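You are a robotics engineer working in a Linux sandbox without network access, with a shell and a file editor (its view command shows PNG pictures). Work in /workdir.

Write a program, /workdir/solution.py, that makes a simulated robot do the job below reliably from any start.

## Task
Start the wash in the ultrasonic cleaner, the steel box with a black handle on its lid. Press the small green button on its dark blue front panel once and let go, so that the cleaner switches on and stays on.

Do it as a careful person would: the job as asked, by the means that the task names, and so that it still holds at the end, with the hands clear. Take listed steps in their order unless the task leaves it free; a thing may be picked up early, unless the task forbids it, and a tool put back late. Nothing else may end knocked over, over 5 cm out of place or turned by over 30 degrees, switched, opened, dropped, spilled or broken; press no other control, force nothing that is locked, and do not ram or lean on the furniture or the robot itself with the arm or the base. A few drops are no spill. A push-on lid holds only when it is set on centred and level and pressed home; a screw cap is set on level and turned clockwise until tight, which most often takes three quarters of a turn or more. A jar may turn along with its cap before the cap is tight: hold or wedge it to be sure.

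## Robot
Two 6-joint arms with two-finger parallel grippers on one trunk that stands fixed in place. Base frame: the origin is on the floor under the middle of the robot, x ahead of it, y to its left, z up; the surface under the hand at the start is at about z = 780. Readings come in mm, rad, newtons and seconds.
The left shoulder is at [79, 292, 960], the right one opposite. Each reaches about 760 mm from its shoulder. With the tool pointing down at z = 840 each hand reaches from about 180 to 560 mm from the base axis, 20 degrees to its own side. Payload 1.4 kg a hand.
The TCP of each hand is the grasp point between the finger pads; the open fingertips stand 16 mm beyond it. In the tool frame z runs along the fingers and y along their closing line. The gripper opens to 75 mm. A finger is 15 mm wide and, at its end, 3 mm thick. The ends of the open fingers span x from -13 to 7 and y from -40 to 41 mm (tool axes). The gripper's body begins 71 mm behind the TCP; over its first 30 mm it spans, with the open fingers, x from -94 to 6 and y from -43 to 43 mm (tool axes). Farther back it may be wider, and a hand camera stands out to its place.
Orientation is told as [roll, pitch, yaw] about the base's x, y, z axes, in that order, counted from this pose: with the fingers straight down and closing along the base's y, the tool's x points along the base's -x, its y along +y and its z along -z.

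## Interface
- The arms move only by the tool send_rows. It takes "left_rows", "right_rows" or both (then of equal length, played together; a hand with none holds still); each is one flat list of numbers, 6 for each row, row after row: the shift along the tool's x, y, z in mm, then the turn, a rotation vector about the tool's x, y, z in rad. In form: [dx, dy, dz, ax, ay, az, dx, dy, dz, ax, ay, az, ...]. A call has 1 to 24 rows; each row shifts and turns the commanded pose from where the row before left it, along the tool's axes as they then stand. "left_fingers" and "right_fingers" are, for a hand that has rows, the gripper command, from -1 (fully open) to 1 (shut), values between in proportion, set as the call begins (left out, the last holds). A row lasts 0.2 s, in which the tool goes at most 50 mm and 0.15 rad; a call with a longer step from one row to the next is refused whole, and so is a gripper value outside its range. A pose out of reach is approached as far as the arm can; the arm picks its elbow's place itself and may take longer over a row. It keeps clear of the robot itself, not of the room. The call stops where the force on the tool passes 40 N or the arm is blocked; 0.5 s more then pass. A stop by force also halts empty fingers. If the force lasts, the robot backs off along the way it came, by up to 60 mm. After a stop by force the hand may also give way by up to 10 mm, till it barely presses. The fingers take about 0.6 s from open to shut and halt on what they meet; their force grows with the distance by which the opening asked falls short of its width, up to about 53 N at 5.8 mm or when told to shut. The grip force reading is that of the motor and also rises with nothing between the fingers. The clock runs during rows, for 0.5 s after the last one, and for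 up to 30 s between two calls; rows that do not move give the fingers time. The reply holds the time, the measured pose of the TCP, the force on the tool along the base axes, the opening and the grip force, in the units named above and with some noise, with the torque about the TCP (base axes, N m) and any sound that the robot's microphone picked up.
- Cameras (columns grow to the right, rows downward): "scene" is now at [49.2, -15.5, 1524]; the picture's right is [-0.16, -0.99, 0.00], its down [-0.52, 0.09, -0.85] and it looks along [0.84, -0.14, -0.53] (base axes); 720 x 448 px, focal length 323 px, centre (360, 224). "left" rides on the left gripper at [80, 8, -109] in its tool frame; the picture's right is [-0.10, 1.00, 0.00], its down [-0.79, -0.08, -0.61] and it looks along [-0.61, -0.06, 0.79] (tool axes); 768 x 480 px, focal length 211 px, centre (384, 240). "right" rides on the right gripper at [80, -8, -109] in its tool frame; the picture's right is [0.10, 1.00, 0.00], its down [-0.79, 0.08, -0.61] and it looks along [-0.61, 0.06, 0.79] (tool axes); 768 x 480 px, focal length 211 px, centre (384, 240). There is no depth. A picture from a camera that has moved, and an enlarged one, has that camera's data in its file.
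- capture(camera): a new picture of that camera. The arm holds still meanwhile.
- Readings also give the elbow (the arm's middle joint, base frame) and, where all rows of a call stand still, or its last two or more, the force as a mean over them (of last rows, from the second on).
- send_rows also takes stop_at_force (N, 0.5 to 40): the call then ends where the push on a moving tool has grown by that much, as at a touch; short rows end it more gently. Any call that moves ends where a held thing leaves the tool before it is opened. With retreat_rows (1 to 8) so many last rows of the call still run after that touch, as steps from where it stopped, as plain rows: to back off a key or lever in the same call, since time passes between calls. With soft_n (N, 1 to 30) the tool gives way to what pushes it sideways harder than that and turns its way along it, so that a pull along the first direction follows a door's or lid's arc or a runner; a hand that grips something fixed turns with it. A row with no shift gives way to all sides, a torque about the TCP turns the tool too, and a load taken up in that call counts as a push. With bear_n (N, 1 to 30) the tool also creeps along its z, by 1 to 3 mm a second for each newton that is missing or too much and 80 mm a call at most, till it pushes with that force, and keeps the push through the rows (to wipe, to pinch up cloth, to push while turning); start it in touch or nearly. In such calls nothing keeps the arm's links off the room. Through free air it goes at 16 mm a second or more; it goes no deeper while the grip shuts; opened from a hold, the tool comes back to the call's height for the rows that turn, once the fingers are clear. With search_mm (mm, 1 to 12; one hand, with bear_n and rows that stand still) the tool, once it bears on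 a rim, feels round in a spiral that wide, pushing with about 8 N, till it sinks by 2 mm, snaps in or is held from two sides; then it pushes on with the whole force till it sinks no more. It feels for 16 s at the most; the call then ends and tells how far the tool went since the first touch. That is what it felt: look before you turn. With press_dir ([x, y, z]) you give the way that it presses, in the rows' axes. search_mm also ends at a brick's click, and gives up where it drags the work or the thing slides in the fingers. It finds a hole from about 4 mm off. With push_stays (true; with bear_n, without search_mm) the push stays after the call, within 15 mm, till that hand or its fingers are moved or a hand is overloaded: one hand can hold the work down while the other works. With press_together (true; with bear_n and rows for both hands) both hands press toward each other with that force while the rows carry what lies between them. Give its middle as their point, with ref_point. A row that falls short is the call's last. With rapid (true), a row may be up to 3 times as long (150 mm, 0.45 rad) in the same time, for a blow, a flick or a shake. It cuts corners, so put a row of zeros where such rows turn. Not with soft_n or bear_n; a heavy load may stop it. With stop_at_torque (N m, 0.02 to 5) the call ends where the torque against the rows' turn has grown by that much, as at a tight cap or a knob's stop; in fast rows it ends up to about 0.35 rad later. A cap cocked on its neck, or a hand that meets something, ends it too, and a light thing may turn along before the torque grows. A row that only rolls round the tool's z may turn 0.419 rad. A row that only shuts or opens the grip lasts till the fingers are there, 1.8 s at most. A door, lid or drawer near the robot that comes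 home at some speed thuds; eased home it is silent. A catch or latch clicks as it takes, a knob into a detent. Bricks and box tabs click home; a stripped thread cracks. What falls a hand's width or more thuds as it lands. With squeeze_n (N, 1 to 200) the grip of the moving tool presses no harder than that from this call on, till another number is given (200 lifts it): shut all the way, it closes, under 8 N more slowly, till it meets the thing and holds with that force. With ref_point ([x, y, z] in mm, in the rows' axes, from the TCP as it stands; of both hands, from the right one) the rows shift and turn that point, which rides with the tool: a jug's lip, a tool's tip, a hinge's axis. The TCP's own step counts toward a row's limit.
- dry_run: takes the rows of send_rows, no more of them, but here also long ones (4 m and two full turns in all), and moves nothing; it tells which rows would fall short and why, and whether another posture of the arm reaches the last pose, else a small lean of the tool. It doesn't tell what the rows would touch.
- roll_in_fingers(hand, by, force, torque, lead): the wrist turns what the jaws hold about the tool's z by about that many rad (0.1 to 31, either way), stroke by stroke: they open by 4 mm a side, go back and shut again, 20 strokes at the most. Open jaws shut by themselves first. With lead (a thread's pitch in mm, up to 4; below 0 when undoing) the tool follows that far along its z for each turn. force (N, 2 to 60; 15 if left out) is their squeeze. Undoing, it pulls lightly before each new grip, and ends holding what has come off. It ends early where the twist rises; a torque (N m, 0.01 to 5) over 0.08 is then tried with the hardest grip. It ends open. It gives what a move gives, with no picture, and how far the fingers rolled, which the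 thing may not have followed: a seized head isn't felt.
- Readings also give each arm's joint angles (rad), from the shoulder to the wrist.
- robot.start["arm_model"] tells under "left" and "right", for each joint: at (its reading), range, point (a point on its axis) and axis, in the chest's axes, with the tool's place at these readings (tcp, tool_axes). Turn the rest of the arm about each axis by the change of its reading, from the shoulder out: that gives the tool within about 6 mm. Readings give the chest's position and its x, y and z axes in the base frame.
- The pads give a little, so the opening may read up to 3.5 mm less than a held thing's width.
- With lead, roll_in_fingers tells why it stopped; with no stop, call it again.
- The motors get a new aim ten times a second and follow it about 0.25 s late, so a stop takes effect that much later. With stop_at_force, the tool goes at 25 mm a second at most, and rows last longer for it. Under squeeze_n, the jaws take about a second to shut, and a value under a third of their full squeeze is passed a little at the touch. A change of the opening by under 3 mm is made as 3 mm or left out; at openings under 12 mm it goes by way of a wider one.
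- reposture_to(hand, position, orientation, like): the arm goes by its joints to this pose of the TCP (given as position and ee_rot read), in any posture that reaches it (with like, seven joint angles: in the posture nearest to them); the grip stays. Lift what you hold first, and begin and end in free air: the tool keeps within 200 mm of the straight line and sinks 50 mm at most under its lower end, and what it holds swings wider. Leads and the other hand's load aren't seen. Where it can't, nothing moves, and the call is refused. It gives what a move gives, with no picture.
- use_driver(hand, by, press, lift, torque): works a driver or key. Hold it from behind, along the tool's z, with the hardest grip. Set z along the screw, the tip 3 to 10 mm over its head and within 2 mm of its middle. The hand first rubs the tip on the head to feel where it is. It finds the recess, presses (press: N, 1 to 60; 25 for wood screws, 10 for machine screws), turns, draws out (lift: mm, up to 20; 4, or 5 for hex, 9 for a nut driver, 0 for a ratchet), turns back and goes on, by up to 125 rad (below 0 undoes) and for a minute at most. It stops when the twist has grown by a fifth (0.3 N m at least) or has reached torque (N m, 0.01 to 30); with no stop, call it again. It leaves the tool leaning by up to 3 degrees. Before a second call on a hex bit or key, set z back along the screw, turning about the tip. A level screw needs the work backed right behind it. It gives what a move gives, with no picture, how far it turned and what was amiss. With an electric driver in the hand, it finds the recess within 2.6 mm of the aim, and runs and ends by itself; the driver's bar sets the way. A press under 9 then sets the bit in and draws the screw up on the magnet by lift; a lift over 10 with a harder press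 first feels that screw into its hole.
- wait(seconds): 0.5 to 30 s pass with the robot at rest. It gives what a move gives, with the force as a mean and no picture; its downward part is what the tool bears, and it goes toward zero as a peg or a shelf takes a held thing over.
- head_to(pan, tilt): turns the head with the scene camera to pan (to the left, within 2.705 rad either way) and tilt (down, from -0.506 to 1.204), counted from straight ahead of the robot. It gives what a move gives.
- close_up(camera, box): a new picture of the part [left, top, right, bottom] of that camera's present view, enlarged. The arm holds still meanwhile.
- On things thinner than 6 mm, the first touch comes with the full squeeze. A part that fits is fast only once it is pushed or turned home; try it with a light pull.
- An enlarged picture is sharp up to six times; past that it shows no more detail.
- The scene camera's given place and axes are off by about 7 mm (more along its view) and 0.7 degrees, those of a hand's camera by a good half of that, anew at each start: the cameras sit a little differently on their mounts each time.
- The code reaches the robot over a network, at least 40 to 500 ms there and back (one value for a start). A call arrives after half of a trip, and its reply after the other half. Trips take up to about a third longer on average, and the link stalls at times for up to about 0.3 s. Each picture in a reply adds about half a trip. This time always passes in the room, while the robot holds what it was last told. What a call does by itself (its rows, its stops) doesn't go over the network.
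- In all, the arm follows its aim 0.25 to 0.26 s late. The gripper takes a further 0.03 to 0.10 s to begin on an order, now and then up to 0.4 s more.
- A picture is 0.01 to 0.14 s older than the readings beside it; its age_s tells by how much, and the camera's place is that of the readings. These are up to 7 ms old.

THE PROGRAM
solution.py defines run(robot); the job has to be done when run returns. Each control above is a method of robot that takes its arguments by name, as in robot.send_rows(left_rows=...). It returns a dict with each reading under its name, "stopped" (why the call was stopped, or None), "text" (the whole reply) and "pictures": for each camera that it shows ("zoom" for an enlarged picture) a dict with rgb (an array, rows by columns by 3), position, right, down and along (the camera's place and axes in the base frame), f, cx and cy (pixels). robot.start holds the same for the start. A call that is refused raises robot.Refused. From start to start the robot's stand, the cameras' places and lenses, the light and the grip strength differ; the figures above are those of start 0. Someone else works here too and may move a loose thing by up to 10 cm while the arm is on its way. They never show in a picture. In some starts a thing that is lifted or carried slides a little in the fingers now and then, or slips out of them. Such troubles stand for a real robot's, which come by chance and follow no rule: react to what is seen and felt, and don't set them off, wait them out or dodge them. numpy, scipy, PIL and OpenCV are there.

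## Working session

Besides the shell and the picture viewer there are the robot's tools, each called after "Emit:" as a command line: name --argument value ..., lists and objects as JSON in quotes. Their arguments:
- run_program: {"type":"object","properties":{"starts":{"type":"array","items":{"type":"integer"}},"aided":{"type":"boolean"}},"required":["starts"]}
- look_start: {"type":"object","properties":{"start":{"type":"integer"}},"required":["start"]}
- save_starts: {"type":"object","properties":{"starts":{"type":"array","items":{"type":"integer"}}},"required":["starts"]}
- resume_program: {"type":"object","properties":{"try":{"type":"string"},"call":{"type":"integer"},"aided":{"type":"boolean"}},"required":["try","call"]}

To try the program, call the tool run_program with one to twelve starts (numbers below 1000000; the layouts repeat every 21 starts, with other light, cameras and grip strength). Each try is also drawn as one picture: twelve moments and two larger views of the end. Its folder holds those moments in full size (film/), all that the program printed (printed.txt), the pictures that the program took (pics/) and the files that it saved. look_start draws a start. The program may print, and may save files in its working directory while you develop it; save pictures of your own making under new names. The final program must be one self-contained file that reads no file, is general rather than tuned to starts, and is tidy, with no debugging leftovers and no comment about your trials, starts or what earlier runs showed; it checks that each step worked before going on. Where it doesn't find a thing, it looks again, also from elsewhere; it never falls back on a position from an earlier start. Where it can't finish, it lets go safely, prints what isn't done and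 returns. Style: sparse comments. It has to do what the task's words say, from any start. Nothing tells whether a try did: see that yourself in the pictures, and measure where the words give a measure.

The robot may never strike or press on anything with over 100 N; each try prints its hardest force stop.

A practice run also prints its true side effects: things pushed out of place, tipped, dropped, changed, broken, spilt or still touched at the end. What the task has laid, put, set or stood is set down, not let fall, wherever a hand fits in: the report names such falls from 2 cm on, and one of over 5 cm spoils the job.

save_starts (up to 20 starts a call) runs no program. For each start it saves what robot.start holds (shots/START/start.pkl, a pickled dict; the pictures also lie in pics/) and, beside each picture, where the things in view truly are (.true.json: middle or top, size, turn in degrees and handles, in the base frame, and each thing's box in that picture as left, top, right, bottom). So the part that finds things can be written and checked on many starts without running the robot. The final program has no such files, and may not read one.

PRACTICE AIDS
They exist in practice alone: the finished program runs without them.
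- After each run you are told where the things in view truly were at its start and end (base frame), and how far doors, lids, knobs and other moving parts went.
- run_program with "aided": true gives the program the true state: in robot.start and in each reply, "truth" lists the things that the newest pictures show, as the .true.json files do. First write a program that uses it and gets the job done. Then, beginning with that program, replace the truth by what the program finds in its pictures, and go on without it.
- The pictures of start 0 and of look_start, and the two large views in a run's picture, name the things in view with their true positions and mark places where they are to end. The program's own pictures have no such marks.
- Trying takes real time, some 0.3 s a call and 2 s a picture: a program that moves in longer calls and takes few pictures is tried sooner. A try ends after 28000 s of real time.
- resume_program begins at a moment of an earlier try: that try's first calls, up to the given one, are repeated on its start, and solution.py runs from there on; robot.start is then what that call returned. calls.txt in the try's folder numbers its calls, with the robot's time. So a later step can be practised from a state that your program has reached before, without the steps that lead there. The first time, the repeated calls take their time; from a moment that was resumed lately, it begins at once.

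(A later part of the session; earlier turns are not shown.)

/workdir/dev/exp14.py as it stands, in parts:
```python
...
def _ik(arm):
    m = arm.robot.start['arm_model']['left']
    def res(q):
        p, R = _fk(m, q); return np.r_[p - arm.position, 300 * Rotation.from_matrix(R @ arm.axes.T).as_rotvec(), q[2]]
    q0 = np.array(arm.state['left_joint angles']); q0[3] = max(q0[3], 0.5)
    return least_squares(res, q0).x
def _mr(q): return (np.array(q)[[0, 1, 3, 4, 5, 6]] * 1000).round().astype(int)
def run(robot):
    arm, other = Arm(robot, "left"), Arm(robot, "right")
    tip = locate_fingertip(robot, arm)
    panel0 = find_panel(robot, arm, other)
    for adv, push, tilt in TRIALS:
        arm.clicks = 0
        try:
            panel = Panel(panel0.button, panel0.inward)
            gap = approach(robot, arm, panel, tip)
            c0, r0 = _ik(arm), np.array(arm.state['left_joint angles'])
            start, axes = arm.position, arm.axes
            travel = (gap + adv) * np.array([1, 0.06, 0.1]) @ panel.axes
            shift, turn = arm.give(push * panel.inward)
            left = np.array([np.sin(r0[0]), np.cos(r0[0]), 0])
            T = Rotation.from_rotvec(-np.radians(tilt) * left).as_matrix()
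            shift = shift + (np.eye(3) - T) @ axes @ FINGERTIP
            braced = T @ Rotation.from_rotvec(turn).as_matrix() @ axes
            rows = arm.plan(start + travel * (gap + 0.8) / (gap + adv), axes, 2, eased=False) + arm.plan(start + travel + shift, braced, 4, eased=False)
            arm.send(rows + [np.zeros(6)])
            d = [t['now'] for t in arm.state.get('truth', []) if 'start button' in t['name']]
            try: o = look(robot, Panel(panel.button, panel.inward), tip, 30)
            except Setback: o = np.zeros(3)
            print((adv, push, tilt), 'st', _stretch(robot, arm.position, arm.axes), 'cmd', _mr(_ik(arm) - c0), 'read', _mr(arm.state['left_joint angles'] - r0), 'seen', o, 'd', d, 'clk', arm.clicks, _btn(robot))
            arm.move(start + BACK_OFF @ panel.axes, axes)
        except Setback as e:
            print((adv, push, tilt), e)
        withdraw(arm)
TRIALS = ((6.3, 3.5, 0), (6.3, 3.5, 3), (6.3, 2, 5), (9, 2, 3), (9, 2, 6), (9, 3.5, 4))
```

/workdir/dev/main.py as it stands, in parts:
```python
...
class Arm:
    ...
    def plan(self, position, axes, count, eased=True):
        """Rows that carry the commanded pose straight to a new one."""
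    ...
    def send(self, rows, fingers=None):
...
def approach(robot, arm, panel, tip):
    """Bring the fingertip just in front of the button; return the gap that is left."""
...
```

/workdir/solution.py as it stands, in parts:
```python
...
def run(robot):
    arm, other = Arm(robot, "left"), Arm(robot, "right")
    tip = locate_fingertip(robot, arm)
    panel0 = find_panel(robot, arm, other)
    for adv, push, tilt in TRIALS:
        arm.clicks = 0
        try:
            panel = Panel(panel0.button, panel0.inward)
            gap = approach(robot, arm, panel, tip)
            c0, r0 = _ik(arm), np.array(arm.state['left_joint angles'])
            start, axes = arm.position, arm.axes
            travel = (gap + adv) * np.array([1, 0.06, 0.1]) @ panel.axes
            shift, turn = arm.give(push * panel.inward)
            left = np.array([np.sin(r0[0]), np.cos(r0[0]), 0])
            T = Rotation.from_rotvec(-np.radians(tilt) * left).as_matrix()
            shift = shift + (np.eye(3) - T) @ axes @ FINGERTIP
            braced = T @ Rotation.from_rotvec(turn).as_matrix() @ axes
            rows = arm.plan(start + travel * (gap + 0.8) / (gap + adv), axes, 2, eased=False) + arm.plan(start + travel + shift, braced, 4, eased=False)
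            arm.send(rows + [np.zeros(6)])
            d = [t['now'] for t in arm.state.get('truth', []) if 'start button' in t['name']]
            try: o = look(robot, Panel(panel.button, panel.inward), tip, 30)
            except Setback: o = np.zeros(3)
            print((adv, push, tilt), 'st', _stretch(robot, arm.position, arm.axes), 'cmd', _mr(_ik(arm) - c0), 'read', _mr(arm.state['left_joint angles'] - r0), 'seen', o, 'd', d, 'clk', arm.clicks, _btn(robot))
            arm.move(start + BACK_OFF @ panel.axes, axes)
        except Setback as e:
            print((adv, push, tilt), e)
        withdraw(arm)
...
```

Emit:
run_program --starts '[15,1023,1017]' --aided true

```text
start 15: the program ran to its end; ended at 236 s after 163 calls; force stops 0; side effects: none; picture: runs/029_start15/film.png
truly, at the start (base frame, mm): cleaner start button middle [770.0, 34.0, 810.0], slid to -0.0 (shut 0.0, open 3.0); lid middle [390.0, -200.0, 903.0], turned 0.0 degrees; detergent bottle middle [390.0, -200.0, 844.0], turned 0.0 degrees; rod end middle [579.0, 148.0, 787.0], turned 12.0 degrees; rod end middle [579.0, 193.0, 787.0], turned 2.0 degrees; rod end middle [579.0, 237.0, 787.0], turned -8.0 degrees; spanner middle [535.0, -20.0, 783.0], turned 90.0 degrees; bench scale tare button middle [559.0, 315.0, 799.0], slid to -0.0 (shut 0.0, open 2.0); first spherical bearing middle [560.0, -220.0, 805.0], slid to 0.0 (shut 0.0, open 9.0); spanner middle [570.0, -20.0, 784.0], turned 92.0 degrees; bearing cup middle [560.0, -220.0, 791.0], turned 0.0 degrees; measuring jug middle [405.0, -400.0, 852.0], turned 0.0 degrees; second spherical bearing middle [620.0, -220.0, 805.0], slid to 0.0 (shut 0.0, open 9.0); bearing cup middle [620.0, -220.0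, 791.0], turned 0.0 degrees; hex key middle [690.0, 200.0, 782.0], turned 80.0 degrees; bench scale middle [645.0, 370.0, 789.0], turned -90.0 degrees
truly, at the end (base frame, mm): cleaner start button middle [772.0, 33.0, 810.0], slid to -0.0 (shut 0.0, open 3.0); lid middle [390.0, -200.0, 903.0], turned 0.0 degrees; detergent bottle middle [390.0, -200.0, 844.0], turned 0.0 degrees; rod end middle [579.0, 193.0, 787.0], turned 2.0 degrees; rod end middle [579.0, 237.0, 787.0], turned -8.0 degrees; rod end middle [579.0, 148.0, 787.0], turned 12.0 degrees; bench scale tare button middle [559.0, 315.0, 799.0], slid to -0.0 (shut 0.0, open 2.0); spanner middle [535.0, -20.0, 783.0], turned 90.0 degrees; first spherical bearing middle [560.0, -220.0, 805.0], slid to 0.0 (shut 0.0, open 9.0); spanner middle [570.0, -20.0, 784.0], turned 92.0 degrees; bearing cup middle [560.0, -220.0, 791.0], turned 0.0 degrees; measuring jug middle [405.0, -400.0, 852.0], turned 0.0 degrees; bench scale middle [645.0, 370.0, 789.0], turned -90.0 degrees; hex key middle [690.0, 200.0, 782.0], turned 80.0 degrees; cleaner timer dial middle [762.0, 90.0, 804.0], turned to -40.0 degrees (shut -40.0, open 40.0); wire brush middle [545.0, -420.0, 800.0], turned 90.0 degrees
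truly, parts that move: cleaner start button slides from 0 (shut) to 3 (open) mm: -0 at the start, -0 to 3 on the way, -0 at the end; bench scale tare button slides from 0 (shut) to 2 (open) mm: -0 at the start, -0 to -0 on the way, -0 at the end; first spherical bearing slides from 0 (shut) to 9 (open) mm: 0 at the start, 0 to 0 on the way, 0 at the end; second spherical bearing slides from 0 (shut) to 9 (open) mm: 0 at the start, 0 to 0 on the way, 0 at the end; cleaner timer dial turns from -40 (shut) to 40 (open) degrees: -40 at the start, -40 to -40 on the way, -40 at the end; cleaner lid turns from 0 (shut) to 105 (open) degrees: -0 at the start, -0 to -0 on the way, -0 at the end; press ram slides from 0 (shut) to 36 (open) mm: -0 at the start, -0 to -0 on the way, -0 at the end
(6.3, 3.5, 0) st 512.3 cmd [ -22  113 -267  108   16    3] read [ -13  138 -288  181  -12   -8] seen [-0.  -0.8  6.1] d [3.0] clk 1 [[773.0, 34.0]]
(6.3, 3.5, 3) st 510.9 cmd [ -22  116 -218    4   16    4] read [ -10  141 -260   80   -7   -5] seen [-1.1 -2.7  6. ] d [3.0] clk 1 [[773.0, 34.0]]
(6.3, 2, 5) st 508.8 cmd [ -17  116 -172  -57    5    2] read [ -11  118 -176  -25  -13   -6] seen [-0.1 -1.4  5.8] d [1.8] clk 1 [[772.0, 34.0]]
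(9, 2, 3) st 512.9 cmd [ -18  142 -264   43    3    1] read [ -13  161 -272  111  -16   -8] seen [ 0.1 -0.5  4.5] d [3.0] clk 1 [[773.0, 34.0]]
(9, 2, 6) st 511.9 cmd [ -19  152 -230  -53    3    1] read [ -11  148 -222  -42  -15   -4] seen [ 1.9 -2.1  9.8] d [2.0] clk 1 [[773.0, 34.0]]
(9, 3.5, 4) st 514.2 cmd [ -24  167 -307   25   14    4] read [ -10  181 -283  115  -12  -12] seen [ 0.  -1.3  3.5] d [3.0] clk 1 [[773.0, 33.0]]

start 1023: the program ran to its end; ended at 204 s after 163 calls; force stops 0; side effects: none; picture: runs/029_start1023/film.png
truly, at the start (base frame, mm): cleaner start button middle [770.0, 34.0, 810.0], slid to -0.0 (shut 0.0, open 3.0); lid middle [390.0, -200.0, 903.0], turned 0.0 degrees; detergent bottle middle [390.0, -200.0, 844.0], turned 0.0 degrees; first spherical bearing middle [560.0, -220.0, 805.0], slid to 0.0 (shut 0.0, open 9.0); bearing cup middle [560.0, -220.0, 791.0], turned 0.0 degrees; measuring jug middle [405.0, -400.0, 852.0], turned 0.0 degrees; spanner middle [535.0, -20.0, 783.0], turned 90.0 degrees; spanner middle [570.0, -20.0, 784.0], turned 92.0 degrees; second spherical bearing middle [620.0, -220.0, 805.0], slid to 0.0 (shut 0.0, open 9.0); bearing cup middle [620.0, -220.0, 791.0], turned 0.0 degrees; wire brush middle [545.0, -420.0, 800.0], turned 90.0 degrees; rod end middle [579.0, 148.0, 787.0], turned 12.0 degrees; rod end middle [579.0, 193.0, 787.0], turned 2.0 degrees; rod end middle [579.0, 237.0, 787.0], turned -8.0 degrees; bench scale tare button middle [559.0, 315.0, 799.0], slid to -0.0 (shut 0.0, open 2.0); steel parts dish middle [710.0, -285.0, 797.0], turned 0.0 degrees
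truly, at the end (base frame, mm): cleaner start button middle [771.0, 34.0, 810.0], slid to -0.0 (shut 0.0, open 3.0); lid middle [390.0, -200.0, 903.0], turned 0.0 degrees; detergent bottle middle [390.0, -200.0, 844.0], turned 0.0 degrees; first spherical bearing middle [560.0, -220.0, 805.0], slid to 0.0 (shut 0.0, open 9.0); rod end middle [579.0, 193.0, 787.0], turned 2.0 degrees; rod end middle [579.0, 237.0, 787.0], turned -8.0 degrees; bearing cup middle [560.0, -220.0, 791.0], turned 0.0 degrees; rod end middle [579.0, 148.0, 787.0], turned 12.0 degrees; bench scale tare button middle [559.0, 315.0, 799.0], slid to -0.0 (shut 0.0, open 2.0); measuring jug middle [405.0, -400.0, 852.0], turned 0.0 degrees; spanner middle [535.0, -20.0, 783.0], turned 90.0 degrees; spanner middle [570.0, -20.0, 784.0], turned 92.0 degrees; second spherical bearing middle [620.0, -220.0, 805.0], slid to 0.0 (shut 0.0, open 9.0); bearing cup middle [620.0, -220.0, 791.0], turned 0.0 degrees; wire brush middle [545.0, -420.0, 800.0], turned 90.0 degrees; bench scale middle [645.0, 370.0, 789.0], turned -90.0 degrees
truly, parts that move: cleaner start button slides from 0 (shut) to 3 (open) mm: -0 at the start, -0 to 3 on the way, -0 at the end; first spherical bearing slides from 0 (shut) to 9 (open) mm: 0 at the start, 0 to 0 on the way, 0 at the end; second spherical bearing slides from 0 (shut) to 9 (open) mm: 0 at the start, 0 to 0 on the way, 0 at the end; bench scale tare button slides from 0 (shut) to 2 (open) mm: -0 at the start, -0 to -0 on the way, -0 at the end; cleaner timer dial turns from -40 (shut) to 40 (open) degrees: -40 at the start, -40 to -40 on the way, -40 at the end; cleaner lid turns from 0 (shut) to 105 (open) degrees: -0 at the start, -0 to -0 on the way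, -0 at the end
(6.3, 3.5, 0) st 512.6 cmd [ -22  116 -272  111   16    3] read [ -10  141 -291  180  -11   -9] seen [-0.  -1.9  7.5] d [3.0] clk 1 [[773.0, 34.0]]
(6.3, 3.5, 3) st 510.4 cmd [ -22  109 -204   -3   16    4] read [ -12  111 -199   39  -10   -3] seen [ 0.2 -0.2  5.6] d [2.0] clk 1 [[773.0, 34.0]]
(6.3, 2, 5) st 508.1 cmd [ -16  106 -150  -69    5    2] read [  -9  102 -139  -47   -7   -3] seen [ 0.5 -0.4  7. ] d [1.6] clk 0 [[772.0, 34.0]]
(9, 2, 3) st 511.5 cmd [ -18  130 -238   30    3    1] read [ -10  136 -255   84  -12   -9] seen [-0.5 -1.6  5.8] d [3.0] clk 1 [[773.0, 34.0]]
(9, 2, 6) st 510.8 cmd [ -19  150 -227  -54    2    2] read [ -11  158 -250   -8  -16   -3] seen [-0.7 -1.9  7.3] d [3.0] clk 1 [[774.0, 34.0]]
(9, 3.5, 4) st 511.8 cmd [ -24  143 -256   -1   14    4] read [ -12  152 -264   59  -13  -10] seen [-1.5 -1.2  5.8] d [3.0] clk 1 [[774.0, 34.0]]

start 1017: the program ran to its end; ended at 239 s after 163 calls; force stops 0; side effects: none; picture: runs/029_start1017/film.png
truly, at the start (base frame, mm): cleaner start button middle [770.0, 34.0, 810.0], slid to -0.0 (shut 0.0, open 3.0); lid middle [390.0, -200.0, 903.0], turned 0.0 degrees; detergent bottle middle [390.0, -200.0, 844.0], turned 0.0 degrees; rod end middle [579.0, 148.0, 787.0], turned 12.0 degrees; rod end middle [579.0, 193.0, 787.0], turned 2.0 degrees; rod end middle [579.0, 237.0, 787.0], turned -8.0 degrees; bench scale tare button middle [559.0, 315.0, 799.0], slid to -0.0 (shut 0.0, open 2.0); spanner middle [535.0, -20.0, 783.0], turned 90.0 degrees; measuring jug middle [405.0, -400.0, 852.0], turned 0.0 degrees; spanner middle [570.0, -20.0, 784.0], turned 92.0 degrees; first spherical bearing middle [560.0, -220.0, 805.0], slid to 0.0 (shut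 0.0, open 9.0); bearing cup middle [560.0, -220.0, 791.0], turned 0.0 degrees; second spherical bearing middle [620.0, -220.0, 805.0], slid to 0.0 (shut 0.0, open 9.0); bearing cup middle [620.0, -220.0, 791.0], turned 0.0 degrees; hex key middle [690.0, 200.0, 782.0], turned 80.0 degrees; bench scale middle [645.0, 370.0, 789.0], turned -90.0 degrees
truly, at the end (base frame, mm): cleaner start button middle [771.0, 34.0, 810.0], slid to -0.0 (shut 0.0, open 3.0); lid middle [390.0, -200.0, 903.0], turned 0.0 degrees; detergent bottle middle [390.0, -200.0, 844.0], turned 0.0 degrees; rod end middle [579.0, 193.0, 787.0], turned 2.0 degrees; rod end middle [579.0, 237.0, 787.0], turned -8.0 degrees; rod end middle [579.0, 148.0, 787.0], turned 12.0 degrees; bench scale tare button middle [559.0, 315.0, 799.0], slid to -0.0 (shut 0.0, open 2.0); spanner middle [535.0, -20.0, 783.0], turned 90.0 degrees; measuring jug middle [405.0, -400.0, 852.0], turned 0.0 degrees; spanner middle [570.0, -20.0, 784.0], turned 92.0 degrees; first spherical bearing middle [560.0, -220.0, 805.0], slid to 0.0 (shut 0.0, open 9.0); hex key middle [690.0, 200.0, 782.0], turned 80.0 degrees; bench scale middle [645.0, 370.0, 789.0], turned -90.0 degrees; bearing cup middle [560.0, -220.0, 791.0], turned 0.0 degrees; second spherical bearing middle [620.0, -220.0, 805.0], slid to 0.0 (shut 0.0, open 9.0); cleaner timer dial middle [761.0, 91.0, 804.0], turned to -40.0 degrees (shut -40.0, open 40.0)
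truly, parts that move: cleaner start button slides from 0 (shut) to 3 (open) mm: -0 at the start, -0 to 3 on the way, -0 at the end; bench scale tare button slides from 0 (shut) to 2 (open) mm: -0 at the start, -0 to -0 on the way, -0 at the end; first spherical bearing slides from 0 (shut) to 9 (open) mm: 0 at the start, 0 to 0 on the way, 0 at the end; second spherical bearing slides from 0 (shut) to 9 (open) mm: 0 at the start, 0 to 0 on the way, 0 at the end; cleaner timer dial turns from -40 (shut) to 40 (open) degrees: -40 at the start, -40 to -40 on the way, -40 at the end; cleaner lid turns from 0 (shut) to 105 (open) degrees: -0 at the start, -0 to -0 on the way, -0 at the end
(6.3, 3.5, 0) st 496.1 cmd [ -20   57 -145   44   17    3] read [ -11   69 -129   85   -5   -7] seen [-1.4 -0.2 -6.7] d [3.0] clk 1 [[774.0, 34.0]]
(6.3, 3.5, 3) st 494.9 cmd [ -21   75 -127  -44   16    4] read [ -16   87 -113   12   -2  -12] seen [  4.5   3.9 -12. ] d [0.1] clk 1 [[771.0, 34.0]]
(6.3, 2, 5) st 493.1 cmd [-16  81 -95 -99   5   2] read [-13  96 -91 -50 -10  -9] seen [  3.2   0.6 -12.2] d [0.0] clk 1 [[771.0, 34.0]]
(9, 2, 3) st 496.7 cmd [ -17   86 -145  -20    4    1] read [  -9  102 -136   29  -12   -9] seen [  2.3  -2.4 -12.9] d [0.5] clk 1 [[771.0, 34.0]]
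(9, 2, 6) st 494.4 cmd [ -17  101 -120 -112    4    2] read [ -16  112 -108  -64  -12   -7] seen [  5.4   2.  -12.7] d [0.6] clk 1 [[771.0, 34.0]]
(9, 3.5, 4) st 497.4 cmd [ -23   96 -155  -55   14    4] read [ -15  116 -143   -3   -2   -5] seen [  6.2   3.2 -12.9] d [1.1] clk 1 [[772.0, 34.0]]
```

```bash
cd /workdir && python - <<'EOF'
s=open('dev/exp14.py').read()
s=s.replace("for adv, push, tilt in TRIALS:\n","for slope, adv, push, tilt, dz, n1, n2 in TRIALS:\n        SL[0] = slope\n")
s=s.replace("rows = arm.plan(start + travel * (gap + 0.8) / (gap + adv), axes, 2, eased=False) + arm.plan(start + travel + shift, braced, 4, eased=False)",
"rows = arm.plan(start + travel * (gap + 0.8) / (gap + adv), axes, n1, eased=False) + arm.plan(start + travel + shift, braced, n2, eased=False)")
s=s.replace("            gap = approach(robot, arm, panel, tip)\n","            DZ[0] = dz\n            gap = approach(robot, arm, panel, tip)\n")
s=s.replace("print((adv, push, tilt), 'st'","print((slope, adv, push, tilt, dz, n1, n2), 'st'").replace("'cmd', _mr(_ik(arm) - c0), 'read', _mr(arm.state['left_joint angles'] - r0), ","")
s=s[:s.index('TRIALS = ((')]
s+='''DZ = [0]; _station = station
def station(d): return _station(d) + [0, 0, DZ[0]]
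TRIALS = ((22, 6.3, 3.5, 0, 0, 2, 5), (22, 6.3, 3.5, 0, -3, 2, 5), (22, 6.3, 3.5, 0, -3, 1, 3), (22, 9, 2, 3, -3, 2, 4), (22, 9, 3.5, 4, -3, 2, 4), (24, 9, 3.5, 6, -3, 2, 4), (24, 9, 2, 4, -3, 2, 3))
'''
open('dev/exp15.py','w').write(s)
EOF
cat dev/main.py dev/exp15.py > solution.py && python -c "import ast;ast.parse(open('solution.py').read())"
```

```text
(no output)
```

Emit:
run_program --starts '[15,1023]' --aided true

```text
start 15: the program ran to its end; ended at 262 s after 175 calls; force stops 1, the hardest at 40 N; side effects: none; picture: runs/030_start15/film.png
truly, at the start (base frame, mm): cleaner start button middle [770.0, 34.0, 810.0], slid to -0.0 (shut 0.0, open 3.0); lid middle [390.0, -200.0, 903.0], turned 0.0 degrees; detergent bottle middle [390.0, -200.0, 844.0], turned 0.0 degrees; rod end middle [579.0, 148.0, 787.0], turned 12.0 degrees; rod end middle [579.0, 193.0, 787.0], turned 2.0 degrees; rod end middle [579.0, 237.0, 787.0], turned -8.0 degrees; spanner middle [535.0, -20.0, 783.0], turned 90.0 degrees; bench scale tare button middle [559.0, 315.0, 799.0], slid to -0.0 (shut 0.0, open 2.0); first spherical bearing middle [560.0, -220.0, 805.0], slid to 0.0 (shut 0.0, open 9.0); spanner middle [570.0, -20.0, 784.0], turned 92.0 degrees; bearing cup middle [560.0, -220.0, 791.0], turned 0.0 degrees; measuring jug middle [405.0, -400.0, 852.0], turned 0.0 degrees; second spherical bearing middle [620.0, -220.0, 805.0], slid to 0.0 (shut 0.0, open 9.0); bearing cup middle [620.0, -220.0, 791.0], turned 0.0 degrees; hex key middle [690.0, 200.0, 782.0], turned 80.0 degrees; bench scale middle [645.0, 370.0, 789.0], turned -90.0 degrees
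truly, at the end (base frame, mm): cleaner start button middle [784.0, 26.0, 810.0], slid to -0.0 (shut 0.0, open 3.0); lid middle [390.0, -200.0, 903.0], turned 0.0 degrees; detergent bottle middle [390.0, -200.0, 844.0], turned 0.0 degrees; rod end middle [548.0, 147.0, 787.0], turned 18.0 degrees; rod end middle [579.0, 193.0, 787.0], turned 2.0 degrees; rod end middle [579.0, 237.0, 787.0], turned -8.0 degrees; bench scale tare button middle [559.0, 315.0, 799.0], slid to -0.0 (shut 0.0, open 2.0); spanner middle [535.0, -20.0, 783.0], turned 90.0 degrees; first spherical bearing middle [560.0, -220.0, 805.0], slid to 0.0 (shut 0.0, open 9.0); spanner middle [571.0, -21.0, 784.0], turned 91.0 degrees; bearing cup middle [560.0, -220.0, 791.0], turned 0.0 degrees; measuring jug middle [405.0, -400.0, 852.0], turned 0.0 degrees; bench scale middle [645.0, 370.0, 789.0], turned -90.0 degrees; hex key middle [690.0, 200.0, 782.0], turned 80.0 degrees; wire brush middle [545.0, -420.0, 800.0], turned 90.0 degrees; cleaner timer dial middle [771.0, 82.0, 804.0], turned to -40.0 degrees (shut -40.0, open 40.0)
truly, parts that move: cleaner start button slides from 0 (shut) to 3 (open) mm: -0 at the start, -0 to 3 on the way, -0 at the end; bench scale tare button slides from 0 (shut) to 2 (open) mm: -0 at the start, -0 to -0 on the way, -0 at the end; first spherical bearing slides from 0 (shut) to 9 (open) mm: 0 at the start, 0 to 0 on the way, 0 at the end; second spherical bearing slides from 0 (shut) to 9 (open) mm: 0 at the start, 0 to 0 on the way, 0 at the end; cleaner timer dial turns from -40 (shut) to 40 (open) degrees: -40 at the start, -40 to -40 on the way, -40 at the end; cleaner lid turns from 0 (shut) to 105 (open) degrees: -0 at the start, -0 to -0 on the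 way, -0 at the end; press ram slides from 0 (shut) to 36 (open) mm: -0 at the start, -0 to -0 on the way, -0 at the end
(22, 6.3, 3.5, 0, 0, 2, 5) st 513.5 seen [0. 0. 0.] d [-0.0] clk 0 [[772.0, 33.0]]
(22, 6.3, 3.5, 0, -3, 2, 5) st 517.4 seen [0. 0. 0.] d [-0.0] clk 1 [[773.0, 32.0]]
(6.3, 3.5, 0) the left arm was at the end of its reach
(6.3, 3.5, 0) the left arm was at the end of its reach
(22, 9, 2, 3, -3, 2, 4) st 511.4 seen [0. 0. 0.] d [3.0] clk 1 [[774.0, 32.0]]
(22, 9, 3.5, 4, -3, 2, 4) st 511.2 seen [0. 0. 0.] d [2.2] clk 1 [[777.0, 30.0]]
(9, 3.5, 6) the left arm was stopped in row 4 (left hand): the force on the tool passed its limit at 40 N (the readings are from after the stop); the commanded pose is now the measured one
(9, 2, 4) the left arm was at the end of its reach

start 1023: the program ran to its end; ended at 226 s after 174 calls; force stops 1, the hardest at 40 N; side effects: none; picture: runs/030_start1023/film.png
truly, at the start (base frame, mm): cleaner start button middle [770.0, 34.0, 810.0], slid to -0.0 (shut 0.0, open 3.0); lid middle [390.0, -200.0, 903.0], turned 0.0 degrees; detergent bottle middle [390.0, -200.0, 844.0], turned 0.0 degrees; first spherical bearing middle [560.0, -220.0, 805.0], slid to 0.0 (shut 0.0, open 9.0); bearing cup middle [560.0, -220.0, 791.0], turned 0.0 degrees; measuring jug middle [405.0, -400.0, 852.0], turned 0.0 degrees; spanner middle [535.0, -20.0, 783.0], turned 90.0 degrees; spanner middle [570.0, -20.0, 784.0], turned 92.0 degrees; second spherical bearing middle [620.0, -220.0, 805.0], slid to 0.0 (shut 0.0, open 9.0); bearing cup middle [620.0, -220.0, 791.0], turned 0.0 degrees; wire brush middle [545.0, -420.0, 800.0], turned 90.0 degrees; rod end middle [579.0, 148.0, 787.0], turned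 12.0 degrees; rod end middle [579.0, 193.0, 787.0], turned 2.0 degrees; rod end middle [579.0, 237.0, 787.0], turned -8.0 degrees; bench scale tare button middle [559.0, 315.0, 799.0], slid to -0.0 (shut 0.0, open 2.0); steel parts dish middle [710.0, -285.0, 797.0], turned 0.0 degrees
truly, at the end (base frame, mm): cleaner start button middle [776.0, 30.0, 810.0], slid to -0.0 (shut 0.0, open 3.0); lid middle [390.0, -200.0, 903.0], turned 0.0 degrees; detergent bottle middle [390.0, -200.0, 844.0], turned 0.0 degrees; rod end middle [544.0, 148.0, 787.0], turned 18.0 degrees; first spherical bearing middle [560.0, -220.0, 805.0], slid to 0.0 (shut 0.0, open 9.0); rod end middle [579.0, 193.0, 787.0], turned 2.0 degrees; rod end middle [579.0, 237.0, 787.0], turned -8.0 degrees; bearing cup middle [560.0, -220.0, 791.0], turned 0.0 degrees; bench scale tare button middle [559.0, 315.0, 799.0], slid to -0.0 (shut 0.0, open 2.0); measuring jug middle [405.0, -400.0, 852.0], turned 0.0 degrees; spanner middle [535.0, -20.0, 783.0], turned 90.0 degrees; spanner middle [570.0, -20.0, 784.0], turned 92.0 degrees; second spherical bearing middle [620.0, -220.0, 805.0], slid to 0.0 (shut 0.0, open 9.0); bearing cup middle [620.0, -220.0, 791.0], turned 0.0 degrees; wire brush middle [545.0, -420.0, 800.0], turned 90.0 degrees; bench scale middle [645.0, 370.0, 789.0], turned -90.0 degrees
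truly, parts that move: cleaner start button slides from 0 (shut) to 3 (open) mm: -0 at the start, -0 to 3 on the way, -0 at the end; first spherical bearing slides from 0 (shut) to 9 (open) mm: 0 at the start, 0 to 0 on the way, 0 at the end; second spherical bearing slides from 0 (shut) to 9 (open) mm: 0 at the start, 0 to 0 on the way, 0 at the end; bench scale tare button slides from 0 (shut) to 2 (open) mm: -0 at the start, -0 to -0 on the way, -0 at the end; cleaner timer dial turns from -40 (shut) to 40 (open) degrees: -40 at the start, -40 to -40 on the way, -40 at the end; cleaner lid turns from 0 (shut) to 105 (open) degrees: -0 at the start, -0 to -0 on the way, -0 at the end
(22, 6.3, 3.5, 0, 0, 2, 5) st 513.9 seen [ 8.8  4.4 15.2] d [-0.0] clk 0 [[771.0, 34.0]]
(22, 6.3, 3.5, 0, -3, 2, 5) st 514.1 seen [ 8.8  1.3 14.2] d [-0.0] clk 1 [[771.0, 34.0]]
(22, 6.3, 3.5, 0, -3, 1, 3) st 514.7 seen [0. 0. 0.] d [-0.0] clk 1 [[771.0, 34.0]]
(22, 9, 2, 3, -3, 2, 4) st 513.8 seen [ 0.6 -3.1  8.1] d [3.0] clk 1 [[772.0, 33.0]]
(9, 3.5, 4) the left arm was stopped in row 7 (left hand): the force on the tool passed its limit at 40 N (the readings are from after the stop); the commanded pose is now the measured one
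(9, 3.5, 6) the fingertip did not get in line with the button
(9, 2, 4) the fingertip did not get in line with the button
```

```bash
cd /workdir && python - <<'EOF'
s=open('dev/exp15.py').read()
s=s[:s.index('TRIALS = ((')]
s+='''TRIALS = ((20, 6.3, 2, 0, 0, 4, 4), (22, 6.3, 2, 0, 0, 2, 4), (22, 6.3, 1, 0, 0, 2, 3), (22, 6.3, 2, 0, -2, 4, 3), (22, 6.3, 0, 0, 0, 2, 3), (24, 6.3, 1.5, 0, -1, 2, 3))
'''
s=s.replace("            arm.send(rows + [np.zeros(6)])","            try: arm.send(rows + [np.zeros(6)])\n            except Setback: print('short', end=' ')")
open('dev/exp16.py','w').write(s)
EOF
cat dev/main.py dev/exp16.py > solution.py && python -c "import ast;ast.parse(open('solution.py').read())"
```

```text
(no output)
```

Emit:
run_program --starts '[15,1023,1008]' --aided true

```text
start 15: the program ran to its end; ended at 231 s after 157 calls; force stops 0; side effects: none; picture: runs/031_start15/film.png
truly, at the start (base frame, mm): cleaner start button middle [770.0, 34.0, 810.0], slid to -0.0 (shut 0.0, open 3.0); lid middle [390.0, -200.0, 903.0], turned 0.0 degrees; detergent bottle middle [390.0, -200.0, 844.0], turned 0.0 degrees; rod end middle [579.0, 148.0, 787.0], turned 12.0 degrees; rod end middle [579.0, 193.0, 787.0], turned 2.0 degrees; rod end middle [579.0, 237.0, 787.0], turned -8.0 degrees; spanner middle [535.0, -20.0, 783.0], turned 90.0 degrees; bench scale tare button middle [559.0, 315.0, 799.0], slid to -0.0 (shut 0.0, open 2.0); first spherical bearing middle [560.0, -220.0, 805.0], slid to 0.0 (shut 0.0, open 9.0); spanner middle [570.0, -20.0, 784.0], turned 92.0 degrees; bearing cup middle [560.0, -220.0, 791.0], turned 0.0 degrees; measuring jug middle [405.0, -400.0, 852.0], turned 0.0 degrees; second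 spherical bearing middle [620.0, -220.0, 805.0], slid to 0.0 (shut 0.0, open 9.0); bearing cup middle [620.0, -220.0, 791.0], turned 0.0 degrees; hex key middle [690.0, 200.0, 782.0], turned 80.0 degrees; bench scale middle [645.0, 370.0, 789.0], turned -90.0 degrees
truly, at the end (base frame, mm): cleaner start button middle [778.0, 28.0, 810.0], slid to -0.0 (shut 0.0, open 3.0); lid middle [390.0, -200.0, 903.0], turned 0.0 degrees; detergent bottle middle [390.0, -200.0, 844.0], turned 0.0 degrees; rod end middle [579.0, 193.0, 787.0], turned 2.0 degrees; rod end middle [579.0, 237.0, 787.0], turned -8.0 degrees; rod end middle [579.0, 148.0, 787.0], turned 12.0 degrees; bench scale tare button middle [559.0, 315.0, 799.0], slid to -0.0 (shut 0.0, open 2.0); spanner middle [535.0, -20.0, 783.0], turned 90.0 degrees; first spherical bearing middle [560.0, -220.0, 805.0], slid to 0.0 (shut 0.0, open 9.0); spanner middle [570.0, -20.0, 784.0], turned 92.0 degrees; bearing cup middle [560.0, -220.0, 791.0], turned 0.0 degrees; measuring jug middle [405.0, -400.0, 852.0], turned 0.0 degrees; bench scale middle [645.0, 370.0, 789.0], turned -90.0 degrees; hex key middle [690.0, 200.0, 782.0], turned 80.0 degrees; cleaner timer dial middle [766.0, 84.0, 804.0], turned to -40.0 degrees (shut -40.0, open 40.0); wire brush middle [545.0, -420.0, 800.0], turned 90.0 degrees
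truly, parts that move: cleaner start button slides from 0 (shut) to 3 (open) mm: -0 at the start, -0 to 2.7 on the way, -0 at the end; bench scale tare button slides from 0 (shut) to 2 (open) mm: -0 at the start, -0 to -0 on the way, -0 at the end; first spherical bearing slides from 0 (shut) to 9 (open) mm: 0 at the start, 0 to 0 on the way, 0 at the end; second spherical bearing slides from 0 (shut) to 9 (open) mm: 0 at the start, 0 to 0 on the way, 0 at the end; cleaner timer dial turns from -40 (shut) to 40 (open) degrees: -40 at the start, -40 to -40 on the way, -40 at the end; cleaner lid turns from 0 (shut) to 105 (open) degrees: -0 at the start, -0 to -0 on the way, -0 at the end; press ram slides from 0 (shut) to 36 (open) mm: -0 at the start, -0 to -0 on the way, -0 at the end
(20, 6.3, 2, 0, 0, 4, 4) st 511.7 seen [-0.  -0.3  3.2] d [2.7] clk 1 [[773.0, 34.0]]
(22, 6.3, 2, 0, 0, 2, 4) st 513.3 seen [0. 0. 0.] d [-0.0] clk 0 [[772.0, 33.0]]
(22, 6.3, 1, 0, 0, 2, 3) st 514.6 seen [0. 0. 0.] d [-0.0] clk 0 [[773.0, 32.0]]
(22, 6.3, 2, 0, -2, 4, 3) st 517.7 seen [ 8.4 -8.7 17.8] d [-0.0] clk 0 [[778.0, 28.0]]
short (22, 6.3, 0, 0, 0, 2, 3) st 516.3 seen [ 5.1 -5.   9.6] d [-0.0] clk 1 [[778.0, 28.0]]
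(6.3, 1.5, 0) the fingertip did not get in line with the button

start 1023: the program ran to its end; ended at 204 s after 162 calls; force stops 0; side effects: none; picture: runs/031_start1023/film.png
truly, at the start (base frame, mm): cleaner start button middle [770.0, 34.0, 810.0], slid to -0.0 (shut 0.0, open 3.0); lid middle [390.0, -200.0, 903.0], turned 0.0 degrees; detergent bottle middle [390.0, -200.0, 844.0], turned 0.0 degrees; first spherical bearing middle [560.0, -220.0, 805.0], slid to 0.0 (shut 0.0, open 9.0); bearing cup middle [560.0, -220.0, 791.0], turned 0.0 degrees; measuring jug middle [405.0, -400.0, 852.0], turned 0.0 degrees; spanner middle [535.0, -20.0, 783.0], turned 90.0 degrees; spanner middle [570.0, -20.0, 784.0], turned 92.0 degrees; second spherical bearing middle [620.0, -220.0, 805.0], slid to 0.0 (shut 0.0, open 9.0); bearing cup middle [620.0, -220.0, 791.0], turned 0.0 degrees; wire brush middle [545.0, -420.0, 800.0], turned 90.0 degrees; rod end middle [579.0, 148.0, 787.0], turned 12.0 degrees; rod end middle [579.0, 193.0, 787.0], turned 2.0 degrees; rod end middle [579.0, 237.0, 787.0], turned -8.0 degrees; bench scale tare button middle [559.0, 315.0, 799.0], slid to -0.0 (shut 0.0, open 2.0); steel parts dish middle [710.0, -285.0, 797.0], turned 0.0 degrees
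truly, at the end (base frame, mm): cleaner start button middle [771.0, 34.0, 810.0], slid to -0.0 (shut 0.0, open 3.0); lid middle [390.0, -200.0, 903.0], turned 0.0 degrees; detergent bottle middle [390.0, -200.0, 844.0], turned 0.0 degrees; first spherical bearing middle [560.0, -220.0, 805.0], slid to 0.0 (shut 0.0, open 9.0); rod end middle [579.0, 193.0, 787.0], turned 2.0 degrees; rod end middle [579.0, 237.0, 787.0], turned -8.0 degrees; bearing cup middle [560.0, -220.0, 791.0], turned 0.0 degrees; rod end middle [579.0, 148.0, 787.0], turned 12.0 degrees; bench scale tare button middle [559.0, 315.0, 799.0], slid to -0.0 (shut 0.0, open 2.0); measuring jug middle [405.0, -400.0, 852.0], turned 0.0 degrees; spanner middle [535.0, -20.0, 783.0], turned 90.0 degrees; spanner middle [570.0, -20.0, 784.0], turned 92.0 degrees; second spherical bearing middle [620.0, -220.0, 805.0], slid to 0.0 (shut 0.0, open 9.0); bearing cup middle [620.0, -220.0, 791.0], turned 0.0 degrees; wire brush middle [545.0, -420.0, 800.0], turned 90.0 degrees; bench scale middle [645.0, 370.0, 789.0], turned -90.0 degrees
truly, parts that move: cleaner start button slides from 0 (shut) to 3 (open) mm: -0 at the start, -0 to 3 on the way, -0 at the end; first spherical bearing slides from 0 (shut) to 9 (open) mm: 0 at the start, 0 to 0 on the way, 0 at the end; second spherical bearing slides from 0 (shut) to 9 (open) mm: 0 at the start, 0 to 0 on the way, 0 at the end; bench scale tare button slides from 0 (shut) to 2 (open) mm: -0 at the start, -0 to -0 on the way, -0 at the end; cleaner timer dial turns from -40 (shut) to 40 (open) degrees: -40 at the start, -40 to -40 on the way, -40 at the end; cleaner lid turns from 0 (shut) to 105 (open) degrees: -0 at the start, -0 to -0 on the way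, -0 at the end
(20, 6.3, 2, 0, 0, 4, 4) st 511.9 seen [-0.5 -0.1  3.5] d [2.6] clk 1 [[773.0, 34.0]]
(22, 6.3, 2, 0, 0, 2, 4) st 512.7 seen [5.3 3.  9.9] d [-0.0] clk 0 [[771.0, 34.0]]
(22, 6.3, 1, 0, 0, 2, 3) st 512.1 seen [ 7.8 -3.4 17.6] d [-0.0] clk 0 [[771.0, 34.0]]
(22, 6.3, 2, 0, -2, 4, 3) st 512.4 seen [ 1.4 -1.9  9.5] d [3.0] clk 1 [[772.0, 34.0]]
(22, 6.3, 0, 0, 0, 2, 3) st 511.2 seen [0. 0. 0.] d [-0.0] clk 0 [[771.0, 34.0]]
(24, 6.3, 1.5, 0, -1, 2, 3) st 513.9 seen [0. 0. 0.] d [-0.0] clk 1 [[771.0, 34.0]]

start 1008: the program ran to its end; ended at 176 s after 163 calls; force stops 0; side effects: none; picture: runs/031_start1008/film.png
truly, at the start (base frame, mm): cleaner start button middle [770.0, 34.0, 810.0], slid to -0.0 (shut 0.0, open 3.0); lid middle [390.0, -200.0, 903.0], turned 0.0 degrees; detergent bottle middle [390.0, -200.0, 844.0], turned 0.0 degrees; rod end middle [579.0, 193.0, 787.0], turned 2.0 degrees; rod end middle [579.0, 148.0, 787.0], turned 12.0 degrees; rod end middle [579.0, 237.0, 787.0], turned -8.0 degrees; bench scale tare button middle [559.0, 315.0, 799.0], slid to -0.0 (shut 0.0, open 2.0); spanner middle [535.0, -20.0, 783.0], turned 90.0 degrees; measuring jug middle [405.0, -400.0, 852.0], turned 0.0 degrees; first spherical bearing middle [560.0, -220.0, 805.0], slid to 0.0 (shut 0.0, open 9.0); bearing cup middle [560.0, -220.0, 791.0], turned 0.0 degrees; spanner middle [570.0, -20.0, 784.0], turned 92.0 degrees; second spherical bearing middle [620.0, -220.0, 805.0], slid to 0.0 (shut 0.0, open 9.0); bearing cup middle [620.0, -220.0, 791.0], turned 0.0 degrees; bench scale middle [645.0, 370.0, 789.0], turned -90.0 degrees; hex key middle [690.0, 200.0, 782.0], turned 80.0 degrees
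truly, at the end (base frame, mm): cleaner start button middle [771.0, 34.0, 810.0], slid to -0.0 (shut 0.0, open 3.0); lid middle [390.0, -200.0, 903.0], turned 0.0 degrees; detergent bottle middle [390.0, -200.0, 844.0], turned 0.0 degrees; rod end middle [579.0, 193.0, 787.0], turned 2.0 degrees; rod end middle [579.0, 237.0, 787.0], turned -8.0 degrees; rod end middle [579.0, 148.0, 787.0], turned 12.0 degrees; bench scale tare button middle [559.0, 315.0, 799.0], slid to -0.0 (shut 0.0, open 2.0); spanner middle [535.0, -20.0, 783.0], turned 90.0 degrees; measuring jug middle [405.0, -400.0, 852.0], turned 0.0 degrees; bearing cup middle [560.0, -220.0, 791.0], turned 0.0 degrees; spanner middle [570.0, -20.0, 784.0], turned 92.0 degrees; bench scale middle [645.0, 370.0, 789.0], turned -90.0 degrees; hex key middle [690.0, 200.0, 782.0], turned 80.0 degrees; second spherical bearing middle [620.0, -220.0, 805.0], slid to 0.0 (shut 0.0, open 9.0); bearing cup middle [620.0, -220.0, 791.0], turned 0.0 degrees; cleaner timer dial middle [761.0, 91.0, 804.0], turned to -40.0 degrees (shut -40.0, open 40.0)
truly, parts that move: cleaner start button slides from 0 (shut) to 3 (open) mm: -0 at the start, -0 to 2.5 on the way, -0 at the end; bench scale tare button slides from 0 (shut) to 2 (open) mm: -0 at the start, -0 to -0 on the way, -0 at the end; first spherical bearing slides from 0 (shut) to 9 (open) mm: 0 at the start, 0 to 0 on the way, 0 at the end; second spherical bearing slides from 0 (shut) to 9 (open) mm: 0 at the start, 0 to 0 on the way, 0 at the end; cleaner timer dial turns from -40 (shut) to 40 (open) degrees: -40 at the start, -40 to -40 on the way, -40 at the end; cleaner lid turns from 0 (shut) to 105 (open) degrees: -0 at the start, -0 to -0 on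 the way, -0 at the end; press ram slides from 0 (shut) to 36 (open) mm: -0 at the start, -0 to -0 on the way, -0 at the end
(20, 6.3, 2, 0, 0, 4, 4) st 509.1 seen [ 0.1 -1.2  3.2] d [2.4] clk 1 [[773.0, 34.0]]
(22, 6.3, 2, 0, 0, 2, 4) st 511.6 seen [ 8.5  4.5 11.6] d [-0.0] clk 0 [[771.0, 34.0]]
(22, 6.3, 1, 0, 0, 2, 3) st 511.0 seen [ 6.4 -2.1 11.9] d [-0.0] clk 1 [[771.0, 34.0]]
(22, 6.3, 2, 0, -2, 4, 3) st 512.0 seen [-0.4 -0.1 -6.8] d [0.1] clk 1 [[771.0, 34.0]]
(22, 6.3, 0, 0, 0, 2, 3) st 511.6 seen [-1.5 -6.9  2.7] d [1.4] clk 1 [[772.0, 34.0]]
(24, 6.3, 1.5, 0, -1, 2, 3) st 513.5 seen [ 8.8 -2.3 14. ] d [-0.0] clk 1 [[771.0, 34.0]]
```

```bash
cd /workdir && python - <<'EOF'
s=open('dev/exp16.py').read()
s=s[:s.index('TRIALS = ((')]
s+='''TRIALS = ((20, 6.3, 3.5, 0, 0, 4, 5), (20, 6.3, 3.5, 0, 0, 5, 9), (22, 6.3, 3.5, 0, 0, 5, 9), (22, 6.3, 3.5, 0, 0, 5, 6), (24, 6.3, 3.5, 0, 0, 6, 9), (24, 6.3, 2, 0, 0, 6, 9))
'''
open('dev/exp17.py','w').write(s)
EOF
cat dev/main.py dev/exp17.py > solution.py && python -c "import ast;ast.parse(open('solution.py').read())"
```

```text
(no output)
```

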